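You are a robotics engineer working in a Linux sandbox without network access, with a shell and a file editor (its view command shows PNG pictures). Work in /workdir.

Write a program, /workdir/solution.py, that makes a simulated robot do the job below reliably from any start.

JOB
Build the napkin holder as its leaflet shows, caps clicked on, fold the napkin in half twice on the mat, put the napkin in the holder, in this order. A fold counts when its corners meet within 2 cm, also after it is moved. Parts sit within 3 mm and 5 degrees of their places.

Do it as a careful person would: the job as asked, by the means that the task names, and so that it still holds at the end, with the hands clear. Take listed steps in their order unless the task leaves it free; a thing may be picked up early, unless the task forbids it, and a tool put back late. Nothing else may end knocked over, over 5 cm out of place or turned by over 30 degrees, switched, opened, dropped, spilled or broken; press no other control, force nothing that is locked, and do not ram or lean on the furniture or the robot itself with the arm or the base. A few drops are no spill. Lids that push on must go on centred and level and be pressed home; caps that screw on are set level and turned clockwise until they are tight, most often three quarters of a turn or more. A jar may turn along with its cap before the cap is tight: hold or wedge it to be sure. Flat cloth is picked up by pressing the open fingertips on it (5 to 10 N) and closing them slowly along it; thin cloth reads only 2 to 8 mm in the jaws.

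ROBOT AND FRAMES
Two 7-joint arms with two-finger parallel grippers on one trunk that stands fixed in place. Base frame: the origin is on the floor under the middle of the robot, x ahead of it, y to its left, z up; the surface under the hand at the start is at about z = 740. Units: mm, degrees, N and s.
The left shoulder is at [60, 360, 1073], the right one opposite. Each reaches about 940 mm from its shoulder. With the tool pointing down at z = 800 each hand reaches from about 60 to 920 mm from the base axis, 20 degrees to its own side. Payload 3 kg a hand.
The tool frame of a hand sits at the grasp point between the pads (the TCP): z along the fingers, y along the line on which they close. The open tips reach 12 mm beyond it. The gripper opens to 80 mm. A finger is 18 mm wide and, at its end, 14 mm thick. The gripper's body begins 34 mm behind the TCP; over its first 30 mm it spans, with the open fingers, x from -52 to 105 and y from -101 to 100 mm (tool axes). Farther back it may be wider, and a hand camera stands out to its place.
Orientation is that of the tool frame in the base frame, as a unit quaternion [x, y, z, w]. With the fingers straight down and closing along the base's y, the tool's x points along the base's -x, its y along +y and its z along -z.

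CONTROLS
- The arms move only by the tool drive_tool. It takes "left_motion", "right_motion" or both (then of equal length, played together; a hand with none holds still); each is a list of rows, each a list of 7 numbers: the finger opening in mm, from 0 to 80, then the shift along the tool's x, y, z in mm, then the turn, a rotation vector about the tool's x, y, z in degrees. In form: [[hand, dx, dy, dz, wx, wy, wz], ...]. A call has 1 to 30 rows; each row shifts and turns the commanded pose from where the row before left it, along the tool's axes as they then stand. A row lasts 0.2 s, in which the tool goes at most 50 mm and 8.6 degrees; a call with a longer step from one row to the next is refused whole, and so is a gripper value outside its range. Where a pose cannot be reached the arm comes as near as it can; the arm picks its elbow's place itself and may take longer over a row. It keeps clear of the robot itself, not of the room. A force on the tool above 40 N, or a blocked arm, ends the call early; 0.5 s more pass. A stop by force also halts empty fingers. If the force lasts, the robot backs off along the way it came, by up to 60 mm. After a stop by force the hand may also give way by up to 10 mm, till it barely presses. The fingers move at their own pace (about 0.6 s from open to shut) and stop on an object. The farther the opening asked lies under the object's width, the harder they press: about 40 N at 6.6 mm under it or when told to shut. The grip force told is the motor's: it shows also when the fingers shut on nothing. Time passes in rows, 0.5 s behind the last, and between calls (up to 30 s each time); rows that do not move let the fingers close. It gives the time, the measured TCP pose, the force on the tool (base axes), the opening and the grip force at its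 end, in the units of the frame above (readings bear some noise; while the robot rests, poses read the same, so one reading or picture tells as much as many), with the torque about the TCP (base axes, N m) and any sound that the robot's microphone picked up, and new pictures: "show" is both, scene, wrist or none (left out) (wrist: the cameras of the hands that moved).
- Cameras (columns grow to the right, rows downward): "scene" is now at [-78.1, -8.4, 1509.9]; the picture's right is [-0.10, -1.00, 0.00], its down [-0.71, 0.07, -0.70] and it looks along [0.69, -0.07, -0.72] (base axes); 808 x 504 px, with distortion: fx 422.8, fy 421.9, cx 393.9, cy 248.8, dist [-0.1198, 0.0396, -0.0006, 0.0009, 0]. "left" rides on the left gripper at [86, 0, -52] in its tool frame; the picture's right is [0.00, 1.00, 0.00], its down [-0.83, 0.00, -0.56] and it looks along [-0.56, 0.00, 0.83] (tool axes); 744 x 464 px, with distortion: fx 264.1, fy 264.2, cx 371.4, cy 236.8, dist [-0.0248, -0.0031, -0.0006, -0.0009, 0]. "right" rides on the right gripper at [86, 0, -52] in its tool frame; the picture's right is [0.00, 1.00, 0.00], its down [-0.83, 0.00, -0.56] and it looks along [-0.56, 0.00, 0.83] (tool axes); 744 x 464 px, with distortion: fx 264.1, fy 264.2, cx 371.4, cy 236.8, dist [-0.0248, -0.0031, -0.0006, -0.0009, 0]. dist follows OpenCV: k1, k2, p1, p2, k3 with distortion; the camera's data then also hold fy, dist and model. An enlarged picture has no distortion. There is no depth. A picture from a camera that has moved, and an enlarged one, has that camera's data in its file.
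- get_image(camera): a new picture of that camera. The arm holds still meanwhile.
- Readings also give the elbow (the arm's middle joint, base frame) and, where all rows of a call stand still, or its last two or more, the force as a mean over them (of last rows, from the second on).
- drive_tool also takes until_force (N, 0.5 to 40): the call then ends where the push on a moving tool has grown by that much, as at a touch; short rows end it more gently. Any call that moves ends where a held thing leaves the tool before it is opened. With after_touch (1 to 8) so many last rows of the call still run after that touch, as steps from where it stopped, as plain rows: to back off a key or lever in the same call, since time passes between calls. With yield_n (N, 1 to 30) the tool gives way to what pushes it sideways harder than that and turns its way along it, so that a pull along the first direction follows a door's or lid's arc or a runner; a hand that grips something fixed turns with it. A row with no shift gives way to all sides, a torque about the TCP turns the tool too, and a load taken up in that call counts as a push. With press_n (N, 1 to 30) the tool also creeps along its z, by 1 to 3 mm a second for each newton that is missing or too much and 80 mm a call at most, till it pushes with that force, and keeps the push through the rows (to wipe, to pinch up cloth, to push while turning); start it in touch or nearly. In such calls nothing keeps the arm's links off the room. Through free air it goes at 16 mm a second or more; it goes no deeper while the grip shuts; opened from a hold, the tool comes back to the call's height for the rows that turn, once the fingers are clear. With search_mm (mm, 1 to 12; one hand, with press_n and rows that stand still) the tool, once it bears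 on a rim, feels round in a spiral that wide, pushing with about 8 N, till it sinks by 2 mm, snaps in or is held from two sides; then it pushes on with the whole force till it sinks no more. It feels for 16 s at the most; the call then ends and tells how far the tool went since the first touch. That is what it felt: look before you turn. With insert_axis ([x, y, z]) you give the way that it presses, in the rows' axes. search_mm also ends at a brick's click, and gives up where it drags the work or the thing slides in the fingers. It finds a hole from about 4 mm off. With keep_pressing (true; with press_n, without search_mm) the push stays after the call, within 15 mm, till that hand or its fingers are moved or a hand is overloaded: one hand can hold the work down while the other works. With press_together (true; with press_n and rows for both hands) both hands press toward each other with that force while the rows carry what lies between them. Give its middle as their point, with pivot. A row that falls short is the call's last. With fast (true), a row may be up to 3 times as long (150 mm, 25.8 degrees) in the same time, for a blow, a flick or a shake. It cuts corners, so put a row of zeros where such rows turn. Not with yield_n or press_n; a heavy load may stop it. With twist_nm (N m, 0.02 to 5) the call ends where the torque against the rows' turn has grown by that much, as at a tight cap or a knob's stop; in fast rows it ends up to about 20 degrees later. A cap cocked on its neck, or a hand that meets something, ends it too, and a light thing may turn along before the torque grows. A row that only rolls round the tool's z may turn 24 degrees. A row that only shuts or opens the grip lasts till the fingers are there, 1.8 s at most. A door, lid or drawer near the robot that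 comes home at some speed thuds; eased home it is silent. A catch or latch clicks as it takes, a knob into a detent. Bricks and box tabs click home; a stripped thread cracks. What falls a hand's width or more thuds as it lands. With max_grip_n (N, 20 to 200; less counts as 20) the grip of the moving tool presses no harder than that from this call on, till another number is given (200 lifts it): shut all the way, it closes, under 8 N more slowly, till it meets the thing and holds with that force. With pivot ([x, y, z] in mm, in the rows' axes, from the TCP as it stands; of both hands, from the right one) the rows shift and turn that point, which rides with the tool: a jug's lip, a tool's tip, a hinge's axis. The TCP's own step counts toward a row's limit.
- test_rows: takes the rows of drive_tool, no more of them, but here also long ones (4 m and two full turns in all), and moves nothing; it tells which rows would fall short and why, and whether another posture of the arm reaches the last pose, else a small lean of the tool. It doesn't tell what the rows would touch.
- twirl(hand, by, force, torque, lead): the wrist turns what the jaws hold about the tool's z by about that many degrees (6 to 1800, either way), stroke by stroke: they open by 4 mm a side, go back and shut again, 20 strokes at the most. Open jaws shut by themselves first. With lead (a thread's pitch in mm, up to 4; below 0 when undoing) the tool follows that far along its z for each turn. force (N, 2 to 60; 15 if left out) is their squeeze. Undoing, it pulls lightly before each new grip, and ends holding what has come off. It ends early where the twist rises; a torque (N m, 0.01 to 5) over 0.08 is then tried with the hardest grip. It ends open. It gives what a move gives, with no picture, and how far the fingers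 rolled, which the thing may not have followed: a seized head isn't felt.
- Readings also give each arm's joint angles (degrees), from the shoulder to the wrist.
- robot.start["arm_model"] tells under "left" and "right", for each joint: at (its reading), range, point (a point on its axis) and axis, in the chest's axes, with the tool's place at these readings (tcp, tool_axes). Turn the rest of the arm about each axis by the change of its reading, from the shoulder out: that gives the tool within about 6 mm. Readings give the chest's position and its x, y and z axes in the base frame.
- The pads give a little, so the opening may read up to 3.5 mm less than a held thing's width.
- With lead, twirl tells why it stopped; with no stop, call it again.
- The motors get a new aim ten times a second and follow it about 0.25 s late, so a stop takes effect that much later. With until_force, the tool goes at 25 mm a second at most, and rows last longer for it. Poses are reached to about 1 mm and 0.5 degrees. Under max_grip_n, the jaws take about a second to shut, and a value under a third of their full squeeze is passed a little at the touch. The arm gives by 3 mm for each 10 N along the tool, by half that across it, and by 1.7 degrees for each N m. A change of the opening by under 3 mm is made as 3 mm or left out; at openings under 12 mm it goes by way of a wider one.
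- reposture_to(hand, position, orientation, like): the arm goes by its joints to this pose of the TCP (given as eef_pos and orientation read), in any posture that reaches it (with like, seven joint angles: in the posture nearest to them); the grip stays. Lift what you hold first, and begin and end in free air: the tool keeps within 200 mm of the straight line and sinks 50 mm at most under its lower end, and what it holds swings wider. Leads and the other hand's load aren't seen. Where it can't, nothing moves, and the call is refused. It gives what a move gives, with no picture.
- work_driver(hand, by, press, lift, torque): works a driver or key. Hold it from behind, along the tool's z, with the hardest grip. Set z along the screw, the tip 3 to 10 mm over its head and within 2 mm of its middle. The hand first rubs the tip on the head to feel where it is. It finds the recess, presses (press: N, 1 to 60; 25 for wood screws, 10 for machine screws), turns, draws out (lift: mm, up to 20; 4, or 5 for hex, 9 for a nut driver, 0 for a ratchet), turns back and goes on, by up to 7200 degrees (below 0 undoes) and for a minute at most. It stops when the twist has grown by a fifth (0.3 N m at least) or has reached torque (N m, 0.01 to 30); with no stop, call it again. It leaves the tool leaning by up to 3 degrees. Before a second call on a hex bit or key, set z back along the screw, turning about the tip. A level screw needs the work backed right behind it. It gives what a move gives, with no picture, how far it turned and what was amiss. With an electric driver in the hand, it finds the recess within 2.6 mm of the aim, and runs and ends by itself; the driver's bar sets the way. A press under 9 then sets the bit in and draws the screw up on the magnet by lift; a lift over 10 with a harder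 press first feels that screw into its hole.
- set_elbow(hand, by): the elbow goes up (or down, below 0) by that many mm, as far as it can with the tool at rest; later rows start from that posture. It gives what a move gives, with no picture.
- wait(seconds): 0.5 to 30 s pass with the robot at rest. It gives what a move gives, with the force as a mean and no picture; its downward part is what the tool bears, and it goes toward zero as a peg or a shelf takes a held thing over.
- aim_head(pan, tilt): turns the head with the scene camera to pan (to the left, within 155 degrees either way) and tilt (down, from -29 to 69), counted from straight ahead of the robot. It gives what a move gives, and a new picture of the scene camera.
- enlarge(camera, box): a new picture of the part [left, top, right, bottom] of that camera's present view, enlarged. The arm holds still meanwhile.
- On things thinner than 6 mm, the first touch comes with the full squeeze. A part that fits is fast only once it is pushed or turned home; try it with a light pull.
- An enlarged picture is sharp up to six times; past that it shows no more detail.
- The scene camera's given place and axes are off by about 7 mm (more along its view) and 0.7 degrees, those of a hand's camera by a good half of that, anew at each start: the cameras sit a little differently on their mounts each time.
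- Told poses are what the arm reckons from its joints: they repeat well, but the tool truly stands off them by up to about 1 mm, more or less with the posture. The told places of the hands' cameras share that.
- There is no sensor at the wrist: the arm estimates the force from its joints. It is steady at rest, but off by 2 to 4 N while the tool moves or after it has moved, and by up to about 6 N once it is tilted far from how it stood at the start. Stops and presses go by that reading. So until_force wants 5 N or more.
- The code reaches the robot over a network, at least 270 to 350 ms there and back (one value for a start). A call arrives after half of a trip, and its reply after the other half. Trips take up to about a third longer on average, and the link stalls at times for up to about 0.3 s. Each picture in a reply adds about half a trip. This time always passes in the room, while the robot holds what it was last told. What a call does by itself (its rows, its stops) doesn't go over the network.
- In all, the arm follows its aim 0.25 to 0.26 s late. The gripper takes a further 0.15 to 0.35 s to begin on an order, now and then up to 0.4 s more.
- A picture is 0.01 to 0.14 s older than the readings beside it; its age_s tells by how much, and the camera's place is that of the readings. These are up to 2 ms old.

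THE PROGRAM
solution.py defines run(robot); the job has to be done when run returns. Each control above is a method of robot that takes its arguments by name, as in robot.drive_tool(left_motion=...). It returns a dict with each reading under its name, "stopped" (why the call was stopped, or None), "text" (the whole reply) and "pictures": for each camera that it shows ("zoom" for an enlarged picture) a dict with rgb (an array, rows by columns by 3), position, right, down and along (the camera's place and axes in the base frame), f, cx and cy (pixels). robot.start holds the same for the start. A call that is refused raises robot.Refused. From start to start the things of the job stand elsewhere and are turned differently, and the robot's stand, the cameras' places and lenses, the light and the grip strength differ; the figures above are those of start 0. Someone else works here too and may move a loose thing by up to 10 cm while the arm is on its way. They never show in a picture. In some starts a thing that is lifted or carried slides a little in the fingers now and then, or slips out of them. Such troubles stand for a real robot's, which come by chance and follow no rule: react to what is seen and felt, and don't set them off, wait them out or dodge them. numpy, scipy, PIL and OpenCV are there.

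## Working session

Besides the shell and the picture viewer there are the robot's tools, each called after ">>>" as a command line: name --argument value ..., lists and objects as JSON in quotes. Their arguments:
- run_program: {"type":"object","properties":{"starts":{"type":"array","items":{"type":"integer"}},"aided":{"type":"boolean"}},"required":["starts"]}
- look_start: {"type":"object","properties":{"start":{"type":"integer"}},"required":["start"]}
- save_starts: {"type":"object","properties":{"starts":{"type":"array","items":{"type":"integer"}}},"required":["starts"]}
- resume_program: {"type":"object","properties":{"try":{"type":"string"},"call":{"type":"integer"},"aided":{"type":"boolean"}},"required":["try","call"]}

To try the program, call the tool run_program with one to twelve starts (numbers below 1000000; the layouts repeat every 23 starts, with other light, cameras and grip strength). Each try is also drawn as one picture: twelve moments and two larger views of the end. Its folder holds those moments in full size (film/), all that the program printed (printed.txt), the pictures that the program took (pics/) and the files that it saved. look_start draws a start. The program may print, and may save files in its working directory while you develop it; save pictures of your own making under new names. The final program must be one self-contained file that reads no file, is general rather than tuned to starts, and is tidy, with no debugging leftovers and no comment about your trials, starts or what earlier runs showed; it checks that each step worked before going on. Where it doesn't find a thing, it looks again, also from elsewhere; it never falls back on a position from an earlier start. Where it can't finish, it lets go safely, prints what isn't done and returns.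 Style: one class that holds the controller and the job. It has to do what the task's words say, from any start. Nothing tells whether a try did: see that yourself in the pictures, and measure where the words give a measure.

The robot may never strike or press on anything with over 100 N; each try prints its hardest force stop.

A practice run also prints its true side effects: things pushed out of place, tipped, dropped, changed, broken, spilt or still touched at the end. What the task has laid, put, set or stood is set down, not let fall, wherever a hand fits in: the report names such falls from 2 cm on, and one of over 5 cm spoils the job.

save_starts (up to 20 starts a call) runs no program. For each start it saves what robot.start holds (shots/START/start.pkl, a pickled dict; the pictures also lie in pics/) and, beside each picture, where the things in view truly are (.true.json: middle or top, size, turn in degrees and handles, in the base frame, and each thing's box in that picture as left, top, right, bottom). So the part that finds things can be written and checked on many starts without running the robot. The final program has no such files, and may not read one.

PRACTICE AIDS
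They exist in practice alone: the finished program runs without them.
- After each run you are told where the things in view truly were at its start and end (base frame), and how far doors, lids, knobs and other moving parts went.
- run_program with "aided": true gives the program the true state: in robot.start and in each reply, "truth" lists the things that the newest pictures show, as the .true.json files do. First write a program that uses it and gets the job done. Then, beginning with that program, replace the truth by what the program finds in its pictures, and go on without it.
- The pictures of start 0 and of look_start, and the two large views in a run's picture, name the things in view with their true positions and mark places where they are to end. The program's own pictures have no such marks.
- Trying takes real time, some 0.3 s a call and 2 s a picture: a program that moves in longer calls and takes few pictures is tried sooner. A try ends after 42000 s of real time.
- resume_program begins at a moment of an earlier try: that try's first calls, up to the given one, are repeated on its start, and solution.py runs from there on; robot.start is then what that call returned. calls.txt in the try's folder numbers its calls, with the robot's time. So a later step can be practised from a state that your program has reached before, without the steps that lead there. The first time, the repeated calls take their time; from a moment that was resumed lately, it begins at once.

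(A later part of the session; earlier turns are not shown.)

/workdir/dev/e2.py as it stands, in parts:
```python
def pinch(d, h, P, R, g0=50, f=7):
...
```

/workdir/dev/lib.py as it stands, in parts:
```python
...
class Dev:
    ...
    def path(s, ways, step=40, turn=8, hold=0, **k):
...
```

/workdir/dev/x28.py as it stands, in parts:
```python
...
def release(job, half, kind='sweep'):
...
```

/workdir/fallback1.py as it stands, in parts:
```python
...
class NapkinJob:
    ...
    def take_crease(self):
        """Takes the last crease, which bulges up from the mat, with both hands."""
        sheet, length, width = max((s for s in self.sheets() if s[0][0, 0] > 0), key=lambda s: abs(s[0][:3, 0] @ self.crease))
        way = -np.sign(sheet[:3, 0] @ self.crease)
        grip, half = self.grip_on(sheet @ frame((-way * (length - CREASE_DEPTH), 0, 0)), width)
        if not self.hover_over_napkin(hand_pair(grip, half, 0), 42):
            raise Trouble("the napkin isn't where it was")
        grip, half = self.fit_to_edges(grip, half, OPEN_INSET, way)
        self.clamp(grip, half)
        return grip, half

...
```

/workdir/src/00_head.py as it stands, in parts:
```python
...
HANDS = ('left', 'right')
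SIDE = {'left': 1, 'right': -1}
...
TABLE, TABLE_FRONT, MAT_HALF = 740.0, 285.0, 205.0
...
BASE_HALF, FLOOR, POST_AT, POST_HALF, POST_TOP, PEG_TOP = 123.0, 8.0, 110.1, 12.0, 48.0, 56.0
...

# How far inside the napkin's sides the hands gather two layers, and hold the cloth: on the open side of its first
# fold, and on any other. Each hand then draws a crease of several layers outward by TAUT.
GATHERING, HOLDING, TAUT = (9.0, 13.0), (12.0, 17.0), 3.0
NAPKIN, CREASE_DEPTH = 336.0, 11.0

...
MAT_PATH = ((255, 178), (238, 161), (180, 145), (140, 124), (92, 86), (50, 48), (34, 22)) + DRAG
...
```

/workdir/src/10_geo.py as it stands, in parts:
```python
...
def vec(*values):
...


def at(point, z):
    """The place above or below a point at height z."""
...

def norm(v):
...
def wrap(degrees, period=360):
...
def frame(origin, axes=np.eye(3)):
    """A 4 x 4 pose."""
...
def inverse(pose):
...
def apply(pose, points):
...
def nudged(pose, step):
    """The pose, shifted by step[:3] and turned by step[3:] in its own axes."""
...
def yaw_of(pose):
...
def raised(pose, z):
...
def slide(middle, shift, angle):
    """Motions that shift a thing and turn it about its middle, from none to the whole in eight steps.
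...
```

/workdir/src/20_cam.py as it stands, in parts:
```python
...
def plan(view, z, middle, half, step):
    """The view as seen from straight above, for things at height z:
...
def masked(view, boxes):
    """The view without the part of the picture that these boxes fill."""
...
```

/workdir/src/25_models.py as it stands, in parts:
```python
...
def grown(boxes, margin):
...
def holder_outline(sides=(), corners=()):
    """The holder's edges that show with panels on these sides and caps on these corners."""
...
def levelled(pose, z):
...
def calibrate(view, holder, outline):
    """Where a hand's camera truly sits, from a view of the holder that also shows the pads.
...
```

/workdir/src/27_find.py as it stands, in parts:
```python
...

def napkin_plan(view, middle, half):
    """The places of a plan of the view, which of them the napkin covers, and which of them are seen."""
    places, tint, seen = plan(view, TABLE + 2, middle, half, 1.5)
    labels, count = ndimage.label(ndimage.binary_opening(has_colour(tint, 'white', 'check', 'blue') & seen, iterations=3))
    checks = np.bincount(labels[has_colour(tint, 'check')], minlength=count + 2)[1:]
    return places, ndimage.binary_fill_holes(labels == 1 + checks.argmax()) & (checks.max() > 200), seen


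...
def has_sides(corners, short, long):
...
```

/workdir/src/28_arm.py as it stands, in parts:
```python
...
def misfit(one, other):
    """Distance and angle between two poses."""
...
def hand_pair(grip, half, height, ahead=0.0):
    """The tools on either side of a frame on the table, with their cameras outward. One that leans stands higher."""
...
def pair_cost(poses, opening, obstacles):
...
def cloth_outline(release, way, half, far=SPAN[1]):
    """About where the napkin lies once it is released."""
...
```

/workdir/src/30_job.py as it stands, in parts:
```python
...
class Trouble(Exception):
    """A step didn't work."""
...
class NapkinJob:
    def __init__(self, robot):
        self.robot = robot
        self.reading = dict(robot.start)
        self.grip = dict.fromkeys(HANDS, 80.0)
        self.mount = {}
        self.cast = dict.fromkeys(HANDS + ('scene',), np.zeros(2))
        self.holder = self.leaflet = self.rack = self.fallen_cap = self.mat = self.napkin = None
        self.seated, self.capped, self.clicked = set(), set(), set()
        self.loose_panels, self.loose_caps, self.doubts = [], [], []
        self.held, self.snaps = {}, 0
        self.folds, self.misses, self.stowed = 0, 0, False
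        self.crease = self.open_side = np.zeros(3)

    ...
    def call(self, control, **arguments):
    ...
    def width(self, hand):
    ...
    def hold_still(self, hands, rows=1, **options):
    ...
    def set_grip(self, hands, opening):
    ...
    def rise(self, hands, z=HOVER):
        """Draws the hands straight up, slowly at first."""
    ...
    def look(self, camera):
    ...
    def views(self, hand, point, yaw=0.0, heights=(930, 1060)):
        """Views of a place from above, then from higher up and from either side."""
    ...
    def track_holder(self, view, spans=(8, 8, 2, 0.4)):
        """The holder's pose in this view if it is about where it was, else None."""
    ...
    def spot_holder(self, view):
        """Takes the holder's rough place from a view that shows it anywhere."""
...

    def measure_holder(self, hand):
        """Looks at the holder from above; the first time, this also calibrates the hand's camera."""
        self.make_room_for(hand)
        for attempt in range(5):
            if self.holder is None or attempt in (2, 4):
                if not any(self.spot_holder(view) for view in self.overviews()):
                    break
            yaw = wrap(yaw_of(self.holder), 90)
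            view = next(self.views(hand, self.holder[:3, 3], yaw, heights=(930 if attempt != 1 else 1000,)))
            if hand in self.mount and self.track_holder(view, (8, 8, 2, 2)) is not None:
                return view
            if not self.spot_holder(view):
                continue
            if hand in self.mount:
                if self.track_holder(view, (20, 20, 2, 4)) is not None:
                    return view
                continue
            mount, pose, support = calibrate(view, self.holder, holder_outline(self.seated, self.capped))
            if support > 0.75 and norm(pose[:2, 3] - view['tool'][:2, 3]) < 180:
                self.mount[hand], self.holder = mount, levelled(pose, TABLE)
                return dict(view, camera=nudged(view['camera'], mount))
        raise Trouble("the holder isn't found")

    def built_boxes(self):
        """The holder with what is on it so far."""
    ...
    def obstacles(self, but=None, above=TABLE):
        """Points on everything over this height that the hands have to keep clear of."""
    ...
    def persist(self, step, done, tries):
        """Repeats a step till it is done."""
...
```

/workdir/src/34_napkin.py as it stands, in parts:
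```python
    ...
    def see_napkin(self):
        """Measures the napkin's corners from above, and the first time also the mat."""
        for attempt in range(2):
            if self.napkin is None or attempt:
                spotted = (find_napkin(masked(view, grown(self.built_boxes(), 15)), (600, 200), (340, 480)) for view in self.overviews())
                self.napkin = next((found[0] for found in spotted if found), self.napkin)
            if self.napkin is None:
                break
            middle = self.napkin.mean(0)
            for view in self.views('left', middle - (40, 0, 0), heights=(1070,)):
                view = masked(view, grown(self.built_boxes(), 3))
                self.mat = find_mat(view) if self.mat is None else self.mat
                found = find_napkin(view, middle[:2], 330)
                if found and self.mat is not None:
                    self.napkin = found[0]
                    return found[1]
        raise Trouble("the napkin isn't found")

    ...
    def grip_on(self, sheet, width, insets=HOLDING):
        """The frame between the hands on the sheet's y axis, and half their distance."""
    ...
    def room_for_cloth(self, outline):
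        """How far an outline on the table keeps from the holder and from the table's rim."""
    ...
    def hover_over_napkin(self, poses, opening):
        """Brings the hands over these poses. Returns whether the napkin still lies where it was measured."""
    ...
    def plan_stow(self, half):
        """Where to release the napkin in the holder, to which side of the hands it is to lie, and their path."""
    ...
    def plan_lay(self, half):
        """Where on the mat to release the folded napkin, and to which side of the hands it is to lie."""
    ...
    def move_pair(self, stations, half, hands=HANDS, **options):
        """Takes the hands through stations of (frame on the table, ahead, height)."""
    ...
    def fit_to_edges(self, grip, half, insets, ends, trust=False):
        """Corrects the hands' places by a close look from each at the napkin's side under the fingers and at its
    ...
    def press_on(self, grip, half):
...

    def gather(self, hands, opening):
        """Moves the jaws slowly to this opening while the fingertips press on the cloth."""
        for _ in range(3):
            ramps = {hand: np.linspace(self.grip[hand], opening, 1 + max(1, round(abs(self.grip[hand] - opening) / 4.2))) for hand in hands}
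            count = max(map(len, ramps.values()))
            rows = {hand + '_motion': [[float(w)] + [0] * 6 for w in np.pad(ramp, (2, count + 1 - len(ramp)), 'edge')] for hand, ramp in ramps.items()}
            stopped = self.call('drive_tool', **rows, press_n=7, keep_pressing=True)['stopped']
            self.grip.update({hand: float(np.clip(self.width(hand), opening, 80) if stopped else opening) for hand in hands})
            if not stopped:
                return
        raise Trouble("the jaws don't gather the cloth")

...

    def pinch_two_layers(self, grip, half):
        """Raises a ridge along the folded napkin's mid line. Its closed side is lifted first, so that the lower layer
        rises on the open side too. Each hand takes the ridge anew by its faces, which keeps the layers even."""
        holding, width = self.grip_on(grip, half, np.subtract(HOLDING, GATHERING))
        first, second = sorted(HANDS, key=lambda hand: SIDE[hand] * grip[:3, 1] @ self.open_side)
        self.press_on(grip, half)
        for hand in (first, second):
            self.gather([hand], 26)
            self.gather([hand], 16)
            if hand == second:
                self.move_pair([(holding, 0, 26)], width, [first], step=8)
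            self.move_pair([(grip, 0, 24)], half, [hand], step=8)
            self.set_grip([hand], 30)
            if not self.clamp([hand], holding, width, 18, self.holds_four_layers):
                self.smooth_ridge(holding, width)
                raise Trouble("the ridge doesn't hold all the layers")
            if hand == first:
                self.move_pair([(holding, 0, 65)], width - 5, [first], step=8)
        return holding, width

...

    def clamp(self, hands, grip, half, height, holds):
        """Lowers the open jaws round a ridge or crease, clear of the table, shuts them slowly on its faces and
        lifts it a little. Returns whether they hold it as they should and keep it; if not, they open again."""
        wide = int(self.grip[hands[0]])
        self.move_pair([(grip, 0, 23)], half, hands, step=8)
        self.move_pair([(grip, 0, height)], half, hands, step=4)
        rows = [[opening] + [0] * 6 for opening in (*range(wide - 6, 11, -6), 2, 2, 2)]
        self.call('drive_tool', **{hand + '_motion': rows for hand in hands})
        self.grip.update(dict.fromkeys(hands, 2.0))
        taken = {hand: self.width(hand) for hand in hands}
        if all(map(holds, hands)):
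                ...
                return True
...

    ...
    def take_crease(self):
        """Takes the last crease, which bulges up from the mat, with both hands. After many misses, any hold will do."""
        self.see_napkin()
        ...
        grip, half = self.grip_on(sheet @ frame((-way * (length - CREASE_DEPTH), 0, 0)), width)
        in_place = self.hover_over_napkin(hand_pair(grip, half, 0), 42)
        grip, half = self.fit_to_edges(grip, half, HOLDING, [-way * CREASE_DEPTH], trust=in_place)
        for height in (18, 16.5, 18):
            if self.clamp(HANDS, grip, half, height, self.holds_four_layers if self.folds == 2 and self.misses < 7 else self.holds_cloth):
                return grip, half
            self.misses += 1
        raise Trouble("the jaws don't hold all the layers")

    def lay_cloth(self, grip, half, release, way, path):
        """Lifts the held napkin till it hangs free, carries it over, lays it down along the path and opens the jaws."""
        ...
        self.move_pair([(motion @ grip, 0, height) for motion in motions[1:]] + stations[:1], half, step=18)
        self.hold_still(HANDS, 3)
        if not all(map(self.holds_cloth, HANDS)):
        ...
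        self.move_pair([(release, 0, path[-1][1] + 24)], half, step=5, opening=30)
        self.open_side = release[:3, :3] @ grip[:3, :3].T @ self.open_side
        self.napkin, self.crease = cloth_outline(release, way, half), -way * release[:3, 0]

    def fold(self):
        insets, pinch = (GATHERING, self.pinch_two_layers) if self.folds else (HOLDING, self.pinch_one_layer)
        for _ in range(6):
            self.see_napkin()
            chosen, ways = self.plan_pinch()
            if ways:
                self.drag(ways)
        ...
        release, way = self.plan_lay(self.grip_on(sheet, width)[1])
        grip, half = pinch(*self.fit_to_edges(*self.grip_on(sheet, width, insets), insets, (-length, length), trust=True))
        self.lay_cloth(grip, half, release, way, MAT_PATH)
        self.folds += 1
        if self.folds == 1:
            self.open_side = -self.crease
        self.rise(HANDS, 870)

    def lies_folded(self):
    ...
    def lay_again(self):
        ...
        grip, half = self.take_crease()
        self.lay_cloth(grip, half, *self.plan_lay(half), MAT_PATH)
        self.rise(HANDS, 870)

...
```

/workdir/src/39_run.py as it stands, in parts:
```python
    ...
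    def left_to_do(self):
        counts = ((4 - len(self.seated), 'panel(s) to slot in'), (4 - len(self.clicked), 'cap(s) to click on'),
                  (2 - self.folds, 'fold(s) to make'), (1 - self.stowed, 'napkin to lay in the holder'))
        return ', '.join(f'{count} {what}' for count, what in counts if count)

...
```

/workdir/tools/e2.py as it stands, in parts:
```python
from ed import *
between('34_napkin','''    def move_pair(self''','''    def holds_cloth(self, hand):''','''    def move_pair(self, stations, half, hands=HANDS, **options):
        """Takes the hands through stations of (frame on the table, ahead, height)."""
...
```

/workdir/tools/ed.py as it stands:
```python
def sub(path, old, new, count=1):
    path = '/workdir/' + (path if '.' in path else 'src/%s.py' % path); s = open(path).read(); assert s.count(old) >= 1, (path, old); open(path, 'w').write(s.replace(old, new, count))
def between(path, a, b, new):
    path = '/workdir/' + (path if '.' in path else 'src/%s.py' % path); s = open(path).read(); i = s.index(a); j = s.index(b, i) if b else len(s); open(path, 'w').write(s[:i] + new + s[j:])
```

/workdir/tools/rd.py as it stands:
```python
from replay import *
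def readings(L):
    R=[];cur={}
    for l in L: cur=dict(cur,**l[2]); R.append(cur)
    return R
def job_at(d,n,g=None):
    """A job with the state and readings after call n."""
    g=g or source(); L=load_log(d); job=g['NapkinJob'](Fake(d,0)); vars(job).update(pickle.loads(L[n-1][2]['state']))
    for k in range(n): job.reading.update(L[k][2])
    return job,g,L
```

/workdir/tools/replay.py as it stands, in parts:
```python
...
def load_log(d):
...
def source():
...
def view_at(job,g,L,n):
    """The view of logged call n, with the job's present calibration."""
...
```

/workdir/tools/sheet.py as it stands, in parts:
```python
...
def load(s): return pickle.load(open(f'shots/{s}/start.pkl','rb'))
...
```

View /workdir/v/a.png

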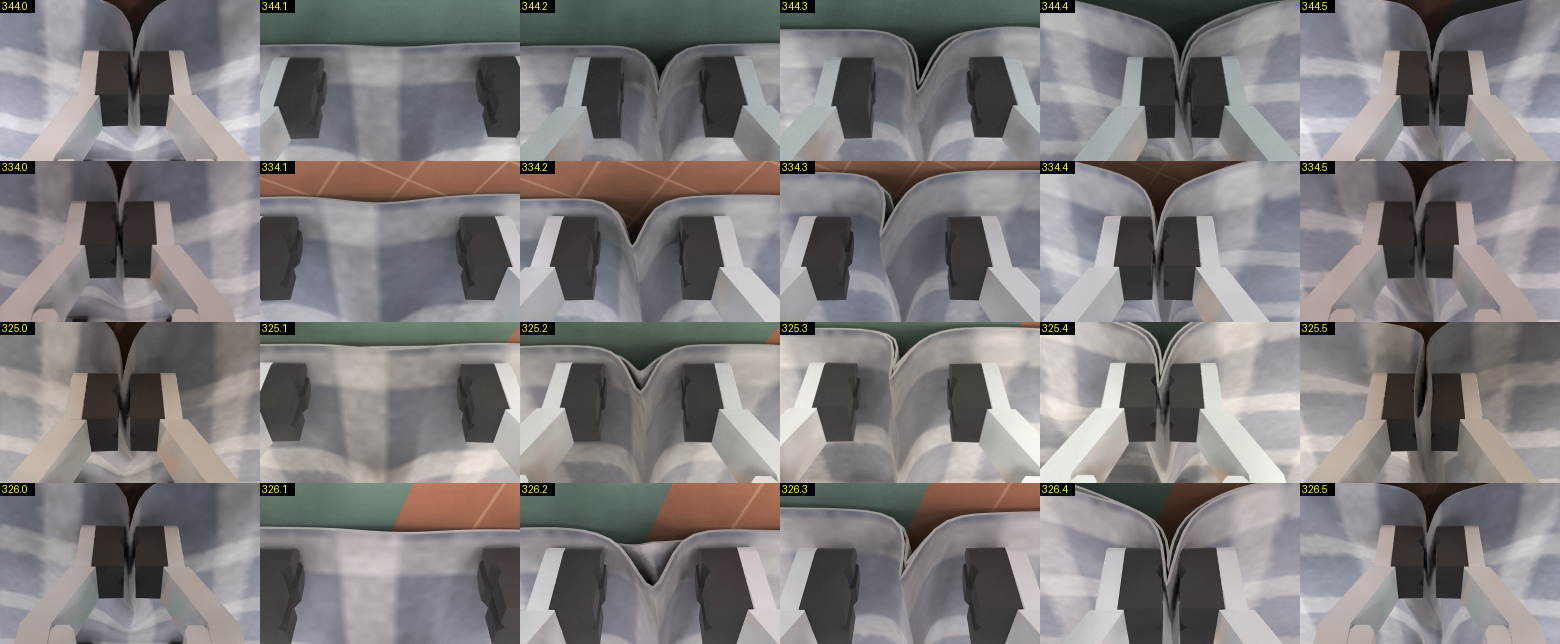

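```bash
cd /workdir/tools && python3 - <<'E'
from ed import *
between('34_napkin', '    def pinch_two_layers', '    def clamp(', '''    def pinch_two_layers(self, grip, half, insets):
        """Raises a ridge along the folded napkin's mid line. Its closed side is lifted first, so that the lower layer
        rises on the open side too. The hands then take the ridge anew by its faces, which keeps the layers even."""
        hold, spread = self.grip_on(grip, half, np.subtract(HOLDING, insets))
        first, second = sorted(HANDS, key=lambda hand: SIDE[hand] * grip[:3, 1] @ self.open_side)
        self.press_on(grip, half)
        self.gather([first], 26, 16)
        self.move_pair([(grip, 0, 24)], half, [first], step=8)
        self.set_grip([first], 30)
        if self.clamp([first], hold, spread, 18, self.holds_cloth):
            self.gather([second], 26, 16)
            self.move_pair([(hold, 0, 21)], spread, [first], step=6)
            self.move_pair([(grip, 0, 24)], half, [second], step=8)
            self.set_grip(HANDS, 30)
            if self.clamp(HANDS, hold, spread, 18, self.holds_four_layers):
                return hold, spread
        self.press_on(hold, spread)
        self.gather(HANDS, 72)
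        self.misses += 1
        raise Trouble("the ridge doesn't hold all the layers")

''')
between('34_napkin', '    def gather(', '    def pinch_two_layers', '''    def gather(self, hands, *openings):
        """Moves the jaws slowly to these openings in turn while the fingertips press on the cloth."""
        for opening in openings:
            for _ in range(3):
                ramps = {hand: np.linspace(self.grip[hand], opening, 1 + max(1, round(abs(self.grip[hand] - opening) / 4.2))) for hand in hands}
                count = max(map(len, ramps.values()))
                rows = {hand + '_motion': [[float(w)] + [0] * 6 for w in np.pad(ramp, (2, count + 1 - len(ramp)), 'edge')] for hand, ramp in ramps.items()}
                stopped = self.call('drive_tool', **rows, press_n=7, keep_pressing=True)['stopped']
                self.grip.update({hand: float(np.clip(self.width(hand), opening, 80) if stopped else opening) for hand in hands})
                if not stopped:
                    break
            else:
                raise Trouble("the jaws don't gather the cloth")

    def pinch_one_layer(self, grip, half):
        """Raises a ridge along the open napkin's mid line with both hands, and takes it."""
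        self.press_on(grip, half)
        self.gather(HANDS, 26, 0)
        if min(map(self.width, HANDS)) < 1:
            self.gather(HANDS, 50)
            self.misses += 1
            raise Trouble("the jaws don't hold the napkin")
        return grip, half

''')
sub('34_napkin', 'with both hands. After many misses, any hold will do."""', 'with both hands."""')
sub('34_napkin', '''self.holds_four_layers if self.folds == 2 and self.misses < 7 else self.holds_cloth):
                return grip, half
            self.misses += 1
''', '''self.holds_four_layers if self.folds == 2 else self.holds_cloth):
                return grip, half
''')
sub('34_napkin', '''        insets, pinch = (GATHERING, self.pinch_two_layers) if self.folds else (HOLDING, self.pinch_one_layer)
''', '''        """Lifts the napkin by its mid line and lays it down doubled. After a miss, it tries nearer the edges."""
        insets = vec(*GATHERING[self.folds]) / (1 + self.misses % 2)
''')
sub('34_napkin', '''        grip, half = pinch(*self.fit_to_edges(*self.grip_on(sheet, width, insets), insets, (-length, length), trust=True))
        self.lay_cloth(grip, half, release, way, MAT_PATH)
        self.folds += 1
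''', '''        grip, half = self.fit_to_edges(*self.grip_on(sheet, width, insets), insets, (-length, length), trust=True)
        grip, half = self.pinch_two_layers(grip, half, insets) if self.folds else self.pinch_one_layer(grip, half)
        self.lay_cloth(grip, half, release, way, MAT_PATH)
        self.folds, self.misses = self.folds + 1, 0
''')
between('00_head', "# How far inside the napkin's", "NAPKIN, CREASE", '''# How far inside the napkin's sides the hands gather one layer, gather two, and hold a crease: on the open side of
# its first fold, and on any other. Each hand then draws a crease of several layers outward by TAUT.
GATHERING, HOLDING, TAUT = ((16.0, 16.0), (12.0, 3.0)), (12.0, 17.0), 3.0
''')
E
python3 - <<'E'
import glob,pickle,numpy as np,os
for d in sorted(glob.glob('/workdir/runs/*_start*'),key=lambda d:int(os.path.basename(d).split('_')[0]))[-140:]:
    try: L=pickle.load(open(d+'/log.pkl','rb'))
    except Exception: continue
    last={};out=[]
    for n,(name,k,r,st) in enumerate(L):
        for t in r.get('truth') or []:
            if t['name'] in ('holder','panel rest','napkin') and 'centre' in t:
                c=np.array(t['centre'][:2]); p=last.get(t['name'])
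                if p is not None and np.linalg.norm(c-p[0])>12 and not (t['name']=='napkin' and any(x in ' '.join(l[3]) for l in L[p[1]:n+1] for x in ('lay','drag hold','trial','gather','clamp','main move'))): out.append('%s %d #%d..%d %s'%(t['name'],np.linalg.norm(c-p[0]),p[1]+1,n+1,st[-3:]))
                if r['cams']: last[t['name']]=(c,n)
    if out: print(os.path.basename(d),len(L),out[:3])
E
```

```text
212_start328 121 ["napkin 51 #6..7 ['move_pair', 'move', 'drive']", "napkin 213 #6..8 ['move_pair', 'move', 'drive']", "napkin 213 #6..9 ['main', 'quick', 'hold_still']"]
213_start328 133 ["napkin 52 #6..7 ['move_pair', 'move', 'drive']", "napkin 193 #6..8 ['move_pair', 'move', 'drive']", "napkin 188 #6..9 ['main', 'quick', 'hold_still']"]
214_start328 61 ["napkin 51 #6..7 ['move_pair', 'move', 'drive']", "napkin 183 #6..8 ['move_pair', 'move', 'drive']", "napkin 188 #6..9 ['main', 'quick', 'hold_still']"]
215_start328 45 ["napkin 105 #17..18 ['move_pair', 'move', 'drive']", "napkin 108 #17..19 ['main', 'quick', 'hold_still']", "napkin 49 #17..20 ['move_pair', 'move', 'drive']"]
```

```bash
cd /workdir && cat src/28_arm.py && ls tools shots | tr '\n' ' '
```

```text
# ---------------------------------------------------------------- the arms

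def shoulder(hand):
    return vec(60, 360 * SIDE[hand], 1073)


def stretch(hand, pose):
    """The distance from the shoulder to the wrist joint with the tool at this pose."""
    fingers = pose[:3, 2]
    back = shoulder(hand) - pose[:3, 3] + 207 * fingers
    return norm(back - 88 * unit(back - (back @ fingers) * fingers))


def twist(hand, pose):
    """How far the wrist's last joint is from the middle of its range at this pose."""
    return wrap(SIDE[hand] * (yaw_and_lean(pose)[0] - bearing(pose[:3, 3] - shoulder(hand))) + 45)


def strain(hand, pose):
    """A cost that grows as the arm nears its limits."""
    length, turned = stretch(hand, pose), abs(twist(hand, pose))
    if length > MOST_STRETCH or turned > MOST_TWIST:
        return np.inf
    return (max(0, length - 660, 320 - length) / 12) ** 2 + (max(0, turned - 100) / 20) ** 2 + length / 500


def within_reach(hand, pose):
    """The pose, drawn in toward the shoulder as far as needed."""
    while stretch(hand, pose) > MOST_STRETCH - 15:
        pose = shifted(pose, 5 * unit(at(shoulder(hand) - pose[:3, 3], 0)))
    return pose


def leaning(hand, point, yaw):
    """The tool at this point and yaw, leaning no more than the arm needs to reach it."""
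    toward = bearing(point - shoulder(hand))
    return next((pose for pose in (tool(point, yaw, lean, toward) for lean in range(45))
                 if stretch(hand, pose) < MOST_STRETCH - 8), tool(point, yaw, 45, toward))


def way_point(hand, pose):
    """A pose as seven numbers that can be blended: position, yaw within the wrist's range, lean."""
    yaw = bearing(pose[:3, 3] - shoulder(hand)) + SIDE[hand] * (twist(hand, pose) - 45)
    return np.r_[pose[:3, 3], yaw, yaw_and_lean(pose)[1]]


def motion_rows(points, openings):
    """The rows of drive_tool that lead through these way points."""
    poses = [frame(p[:3], turn(p[4:]) @ spin(p[3]) @ DOWN) for p in points]
    steps = [inverse(a) @ b for a, b in zip(poses, poses[1:])]
    return [np.r_[opening, step[:3, 3], rotvec_of(step[:3, :3])].tolist() for opening, step in zip(openings, steps)]


def misfit(one, other):
    """Distance and angle between two poses."""
    step = inverse(one) @ other
    return norm(step[:3, 3]), norm(rotvec_of(step[:3, :3]))


def surface_points(boxes):
    points = [np.zeros((0, 3))]
    for middle, half in boxes:
        axes = [np.linspace(-h, h, 2 + int(h / 4)) for h in half]
        grid = np.stack(np.meshgrid(*axes), -1).reshape(-1, 3)
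        points.append(apply(middle, grid[(np.abs(grid) > half - 1e-6).any(1)]))
    return np.concatenate(points)


@functools.lru_cache(maxsize=None)
def room_around_hand(opening):
    """The distance to the hand on a 4 mm grid in the tool's frame, and where that grid begins."""
    grid = np.stack(np.mgrid[-80:133:4, -128:129:4, -260:41:4], -1)
    return distance_to_boxes(hand_boxes(opening), grid.reshape(-1, 3)).reshape(grid.shape[:3]), grid[0, 0, 0]


def crowding(pose, opening, obstacles):
    """A cost that grows as the hand at this pose nears the obstacles."""
    distances, origin = room_around_hand(opening)
    room = ndimage.map_coordinates(distances, ((apply(inverse(pose), obstacles) - origin) / 4).T, order=1, cval=99).min(initial=99)
    return np.inf if room < 2 else (max(0, 14 - room) / 3) ** 2


def cheapest(options, extra_cost, enough=12):
    """Of (cost, option) pairs, the one that costs least with its extra cost. That is only worked out
    where it can matter, and only till there are enough workable options."""
    best = (np.inf, None)
    for cost, option in sorted(options, key=lambda pair: pair[0]):
        if cost >= best[0] or not enough:
            break
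        cost += extra_cost(option)
        enough -= cost < np.inf
        best = min(best, (cost, option), key=lambda pair: pair[0])
    return best


def hand_pair(grip, half, height, ahead=0.0):
    """The tools on either side of a frame on the table, with their cameras outward. One that leans stands higher."""
    poses = {}
    for hand in HANDS:
        pose = leaning(hand, apply(grip, (ahead, SIDE[hand] * half, height)), yaw_of(grip) - 90 * SIDE[hand])
        poses[hand] = shifted(pose, (0, 0, 0.4 * norm(yaw_and_lean(pose)[1]) * (height < 50)))
    return poses


def pair_distance(grip, half, ahead=0.0):
    """How far from its shoulder the farther hand of such a pair is."""
    return max(norm((apply(grip, (ahead, SIDE[hand] * half, 0)) - shoulder(hand))[:2]) for hand in HANDS)


def arms_cost(poses):
    """A cost that grows as the wrists and forearms, taken as discs seen from above, near each other."""
    along, inward, radii = vec((0, 0, 50), (-88, 0, 55), (-88, 85, 45), (-200, 70, 40), (-300, 0, 60)).T
    discs = []
    for hand, pose in poses.items():
        flange = at(pose[:3, 3] - 207 * pose[:3, 2], 0)
        forearm = frame(flange, spin(bearing(flange - shoulder(hand)) - SIDE[hand] * 20))
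        discs.append(apply(forearm, np.c_[along, -SIDE[hand] * inward, 0 * along]))
    room = (norm(discs[0][:, None] - discs[1]) - radii[:, None] - radii).min()
    return np.inf if room < 0 else (max(0, 30 - room) / 8) ** 2


def pair_cost(poses, opening, obstacles):
    return arms_cost(poses) + sum(crowding(pose, opening, obstacles) + strain(hand, pose) / 10 + (norm(yaw_and_lean(pose)[1]) / 12) ** 2
                                  for hand, pose in poses.items())


def path_cost(release, way, path, half, obstacles):
    """The cost of the worst station as a pair of hands lays the napkin down and opens."""
    return max(pair_cost(hand_pair(release, half, height, way * ahead), 4 if ahead > 0 else 12, obstacles) for ahead, height in path)


def cloth_outline(release, way, half, far=SPAN[1]):
    """About where the napkin lies once it is released."""
    corners = ((SPAN[0], -1), (far, -1), (far, 1), (SPAN[0], 1))
    return apply(release, [(way * ahead, way * side * (half + HOLDING[1]), 0) for ahead, side in corners])
shots: 0 1 10 11 12 13 14 15 16 17 18 19 2 20 21 22 23 24 25 3 4 5 6 7 8 9  tools: allv.py cam.py caps.py colors.py cp2.py data.py e.py e1.py e2.py ed.py en.py eo.py events.py ex.py ex2.py f2.py fc.py fz.py grid.py gw.py hist.py hv.py hv2.py lay.py lc.py lt.py mounts.pkl naps.py napv.py np.py pl.py plan.py pp.py rd.py replay.py ro.py ro2.py ro3.py sc.py sheet.py shots.py st.py st1.py st2.py sum.py summ.sh t1.py t10.py t11.py t12.py t13.py t14.py t15.py t16.py t2.py t20.py t3.py t304.py t4.py t5.py t6.py t7.py t8.py t9.py th.py tilt.py touch.py ts.py ts2.py ts3.py ts4.py ts5.py undef.py vis.py ww.py zm.py zs.py zz.py 
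```

```bash
cd /workdir/tools && python3 - <<'E'
from ed import *
between('34_napkin', '    def lay_cloth(', '        self.hold_still(HANDS, 3)', '''    def carry_cloth(self, grip, half, goal, height):
        """Lifts the held napkin till it hangs free, and carries it over to this frame on the table."""
        if self.pose('left')[2, 3] < TABLE + 110:
            self.move_pair([(grip, 0, 110), (grip, 0, height)], half, step=15, tolerance=6)
        motions = slide(grip[:3, 3], at(goal[:3, 3] - grip[:3, 3], 0), wrap(yaw_of(goal) - yaw_of(grip)))
        self.move_pair([(motion @ grip, 0, height) for motion in motions[1:]], half, step=18)
        self.open_side = motions[-1][:3, :3] @ self.open_side

    def lay_cloth(self, half, release, way, path):
        """Lays the hanging napkin down along the path, opens the jaws and lifts the hands."""
        stations = [(release, way * ahead, height) for ahead, height in path]
        self.move_pair(stations[:1], half, step=18)
''')
between('34_napkin', "        self.open_side = release[:3, :3] @ grip", "    def fold(self)", '''        self.napkin, self.crease = cloth_outline(release, way, half), -way * release[:3, 0]
        self.rise(HANDS, 870)

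    def lay_on_mat(self, grip, half, release, way):
        self.carry_cloth(grip, half, release @ frame((way * MAT_PATH[0][0], 0, 0)), 205)
        self.lay_cloth(half, release, way, MAT_PATH)

''')
sub('34_napkin', 'self.lay_cloth(grip, half, release, way, MAT_PATH)', 'self.lay_on_mat(grip, half, release, way)')
sub('34_napkin', '''            self.open_side = -self.crease
        self.rise(HANDS, 870)
''', '''            self.open_side = -self.crease
''')
between('34_napkin', "        self.lay_cloth(grip, half, *self.plan_lay(half), MAT_PATH)", None, '''        self.lay_on_mat(grip, half, *self.plan_lay(half))

    def lies_in_holder(self, view):
        """Whether this view shows a square of cloth, as large as the folded napkin, within the holder's walls."""
        places, cloth, _ = napkin_plan(masked(view, grown(self.built_boxes()[1:], 3)), self.holder[:2, 3], 220, TABLE + FLOOR)
        spots = np.float32(apply(inverse(self.holder), places[cloth])[:, :2])
        return cloth.any() and np.abs(spots).max() < POST_AT and has_sides(cv2.boxPoints(cv2.minAreaRect(spots)), NAPKIN / 2, NAPKIN / 2)

    def stow(self):
        """Takes the folded napkin by its last crease and lays it into the holder."""
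        self.measure_holder('right')
        grip, half = self.take_crease()
        for _ in range(4):
            holder, (release, way, path) = self.holder, self.plan_stow(half)
            start = raised(release @ frame((way * path[0][0], 0, 0)), TABLE)
            self.carry_cloth(grip, half, start, 255)
            grip = start
            if not any(self.follow_holder(self.look(hand)) for hand in HANDS) or misfit(holder, self.holder)[0] < 8:
                break
        self.lay_cloth(half, release, way, path)
        self.stowed = any(map(self.lies_in_holder, self.views('right', self.holder[:3, 3], heights=(1000,))))
        if not self.stowed:
            raise Trouble("the napkin doesn't lie in the holder")

    def fold_and_stow(self):
        for folds in (1, 2):
            self.persist(self.fold, lambda: self.folds == folds, 10)
            self.persist(self.lay_again, self.lies_folded, 3)
            self.tidy_folds = folds
        self.persist(self.stow, lambda: self.stowed, 4)
''')
sub('34_napkin', '                return hold, spread\n', '                return hold, spread + TAUT\n')
sub('34_napkin', '''self.holds_cloth):
                return grip, half
''', '''self.holds_cloth):
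                return grip, half + TAUT
''')
sub('34_napkin', '''        in_place = self.hover_over_napkin(''', '''        if pair_cost(hand_pair(grip, half, 16), 42, self.obstacles()) == np.inf:
            raise Trouble("the hands can't get at the crease")
        in_place = self.hover_over_napkin(''')
sub('34_napkin', '''                view = masked(view, grown(self.built_boxes(), 3))
''', '''                self.follow_holder(view)
                view = masked(view, grown(self.built_boxes(), 3))
''')
sub('27_find', '''def napkin_plan(view, middle, half):''', '''def napkin_plan(view, middle, half, ground=TABLE):''')
sub('27_find', 'plan(view, TABLE + 2, middle, half, 1.5)', 'plan(view, ground + 2, middle, half, 1.5)')
sub('30_job', '''    def measure_holder(self, hand):''', '''    def follow_holder(self, view):
        """Whether this view shows the holder, where it was or elsewhere. Its place is then taken from the view."""
        before = self.holder
        if self.track_holder(view, (8, 8, 2, 2)) is not None:
            return True
        if self.spot_holder(view) and self.track_holder(view, (20, 20, 2, 4)) is not None:
            return True
        self.holder = before
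        return False

    def measure_holder(self, hand):''')
between('30_job', "            if hand in self.mount and self.track_holder(view, (8, 8, 2, 2))", '        raise Trouble("the holder isn', '''            if hand in self.mount and self.follow_holder(view):
                return view
            if self.spot_holder(view) and hand not in self.mount:
                mount, pose, support = calibrate(view, self.holder, holder_outline(self.seated, self.capped))
                if support > 0.75 and norm(pose[:2, 3] - view['tool'][:2, 3]) < 180:
                    self.mount[hand], self.holder = mount, levelled(pose, TABLE)
                    return dict(view, camera=nudged(view['camera'], mount))
''')
sub('30_job', 'self.folds, self.misses, self.stowed = 0, 0, False', 'self.folds, self.tidy_folds, self.misses, self.stowed = 0, 0, 0, False')
sub('39_run', '(2 - self.folds,', '(2 - self.tidy_folds,')
E
grep -n "def slide" -A8 ../src/10_geo.py
cat > t21.py <<'E'
from rd import *
g=source()
for d in sorted(glob.glob('/workdir/runs/209_*')):
    L=load_log(d); n=len(L); job,g,L=job_at(d,n,g); v=view_at(job,g,L,n)
    places,cloth,_=g['napkin_plan'](g['masked'](v,g['grown'](job.built_boxes()[1:],3)),job.holder[:2,3],220,748)
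    s=np.float32(g['apply'](g['inverse'](job.holder),places[cloth])[:,:2]); print(d[-3:],job.lies_in_holder(v),np.round(cv2.minAreaRect(s)[1]),s.min(0).round(),s.max(0).round(),end=' | ')
    for n,l in enumerate(L,1):
        if l[0]=='get_image' and 'see_napkin' in l[3] and l[1]['camera']=='left':
            job,g,L=job_at(d,n,g); v=view_at(job,g,L,n); h=job.holder; p,sup=g['track'](v,g['holder_outline'](job.seated,job.capped),h,(8,8,2,2),tilt=0.3)
            ok=job.follow_holder(v); print('%d %.2f %.1f/%.1f'%(ok,sup,*g['misfit'](h,job.holder)),end='; ')
            if job.folds==2:
                job.holder=g['shifted'](h,(60,-50,0)); ok=job.follow_holder(v); print('moved %d %.1f/%.1f'%(ok,*g['misfit'](h,job.holder)),end='; '); break
    job.holder=h; job.folds=1; rel,way=job.plan_lay(69.5); print('room %d'%job.room_for_cloth(g['cloth_outline'](rel,way,69.5,255)), 'd %d %d'%(g['pair_distance'](rel,69.5),g['pair_distance'](rel,69.5,255)), end=' ')
    job.folds=0; rel,way=job.plan_lay(151); print('room0 %d'%job.room_for_cloth(g['cloth_outline'](rel,way,151,255)))
E
python3 t21.py
```

```text
93:def slide(middle, shift, angle):
94-    """Motions that shift a thing and turn it about its middle, from none to the whole in eight steps.
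95-    Most of the shift to the side comes late."""
96-    return [frame(middle + shift * (t, t ** 3, t), spin(angle * t)) @ frame(-middle) for t in np.linspace(0, 1, 9)]
97-
98-
99-def box(pose, x, y, z):
100-    """A box that spans these intervals in the given frame: its middle's pose and half sizes."""
101-    spans = np.array([x, y, z], float)
325 True [172. 175.] [-89. -88.] [87. 84.] | 1 0.93 4.2/0.0; 1 0.91 4.1/0.0; 1 0.90 4.4/0.0; 1 0.89 3.9/0.1; 1 0.93 3.9/0.0; 1 0.93 4.2/0.0; 1 0.92 4.0/0.1; 1 0.93 3.8/0.1; 1 0.92 3.8/0.1; 1 0.93 4.1/0.1; 1 0.91 3.7/0.1; 1 0.88 4.7/0.0; moved 1 4.7/0.0; room 43 d 753 904 room0 34
326 True [177. 178.] [-91. -91.] [86. 88.] | 1 0.96 4.0/0.3; 1 0.96 3.3/0.3; 1 0.93 3.9/0.4; 1 0.95 3.3/0.3; 1 0.92 3.0/0.3; 1 0.94 2.7/0.3; moved 1 2.7/0.3; room 39 d 698 835 room0 46
327 True [176. 178.] [-85. -89.] [91. 90.] | 1 0.94 2.0/0.6; 1 0.95 2.1/0.6; 1 0.92 1.9/0.6; 1 0.93 2.5/0.6; 1 0.91 2.2/0.6; 1 0.91 2.0/0.6; 1 0.92 2.5/0.7; 1 0.91 2.3/0.6; 1 0.91 2.5/0.6; 1 0.92 2.3/0.6; moved 1 2.3/0.6; room 39 d 710 838 room0 58
328 True [174. 170.] [-90. -87.] [85. 84.] | 1 0.92 1.4/0.3; 1 0.92 1.2/0.4; 1 0.93 1.1/0.4; 1 0.93 1.3/0.4; 1 0.92 1.2/0.3; 1 0.93 1.1/0.3; 1 0.91 1.2/0.4; moved 1 1.3/0.4; room 47 d 711 838 room0 49
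329 True [170. 176.] [-83. -86.] [87. 90.] | 1 0.92 1.2/0.3; 1 0.95 1.3/0.3; 1 0.93 1.1/0.3; 1 0.94 1.0/0.3; 1 0.96 1.2/0.3; 1 0.95 1.3/0.3; 1 0.95 0.9/0.3; moved 1 0.9/0.3; room 40 d 710 838 room0 37
330 True [188. 177.] [-84. -90.] [94. 96.] | 1 0.94 3.3/0.3; 1 0.95 3.5/0.3; 1 0.96 3.3/0.3; 1 0.95 3.3/0.3; 1 0.96 3.3/0.3; 1 0.96 3.2/0.3; 1 0.96 3.4/0.3; 1 0.95 3.5/0.3; moved 1 3.5/0.3; room 41 d 585 805 room0 63
331 True [177. 173.] [-92. -86.] [85. 87.] | 1 0.83 0.5/0.0; 1 0.85 0.2/0.0; 1 0.89 0.1/0.0; 1 0.88 0.3/0.0; 1 0.86 0.3/0.0; 1 0.86 0.3/0.0; moved 1 0.3/0.0; room 42 d 722 849 room0 41
332 True [169. 175.] [-88. -87.] [87. 84.] | 1 0.91 1.4/0.3; 1 0.93 1.1/0.3; 1 0.88 0.6/0.3; 1 0.86 0.7/0.3; 1 0.92 1.1/0.3; 1 0.95 1.1/0.3; moved 1 1.1/0.3; room 49 d 714 841 room0 37
346 True [175. 169.] [-86. -86.] [89. 83.] | 1 0.94 3.7/0.2; 1 0.89 4.0/0.2; 1 0.92 3.7/0.2; 1 0.90 3.9/0.2; 1 0.91 3.8/0.3; 1 0.89 3.7/0.3; 1 0.92 4.0/0.2; moved 1 4.0/0.2; room 36 d 742 893 room0 42
369 True [170. 173.] [-89. -87.] [85. 83.] | 1 0.93 1.4/0.4; 1 0.91 1.6/0.5; 1 0.92 1.5/0.4; 1 0.93 1.6/0.4; 1 0.92 1.4/0.5; 1 0.91 1.3/0.5; 1 0.93 1.6/0.5; 1 0.92 1.1/0.4; moved 1 1.1/0.4; room 42 d 750 899 room0 37
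414 True [169. 177.] [-88. -86.] [89. 83.] | 1 0.94 1.5/0.0; 1 0.90 1.5/0.0; 1 0.92 1.1/0.0; 1 0.93 1.1/0.0; 1 0.92 1.2/0.0; 1 0.88 1.1/0.0; moved 1 1.1/0.0; room 44 d 571 797 room0 27
416 True [176. 177.] [-89. -87.] [87. 90.] | 1 0.91 0.7/0.2; 1 0.91 0.5/0.2; 1 0.91 0.7/0.2; 1 0.89 0.9/0.1; 1 0.93 0.8/0.1; moved 1 0.8/0.1; room 51 d 652 797 room0 45
```

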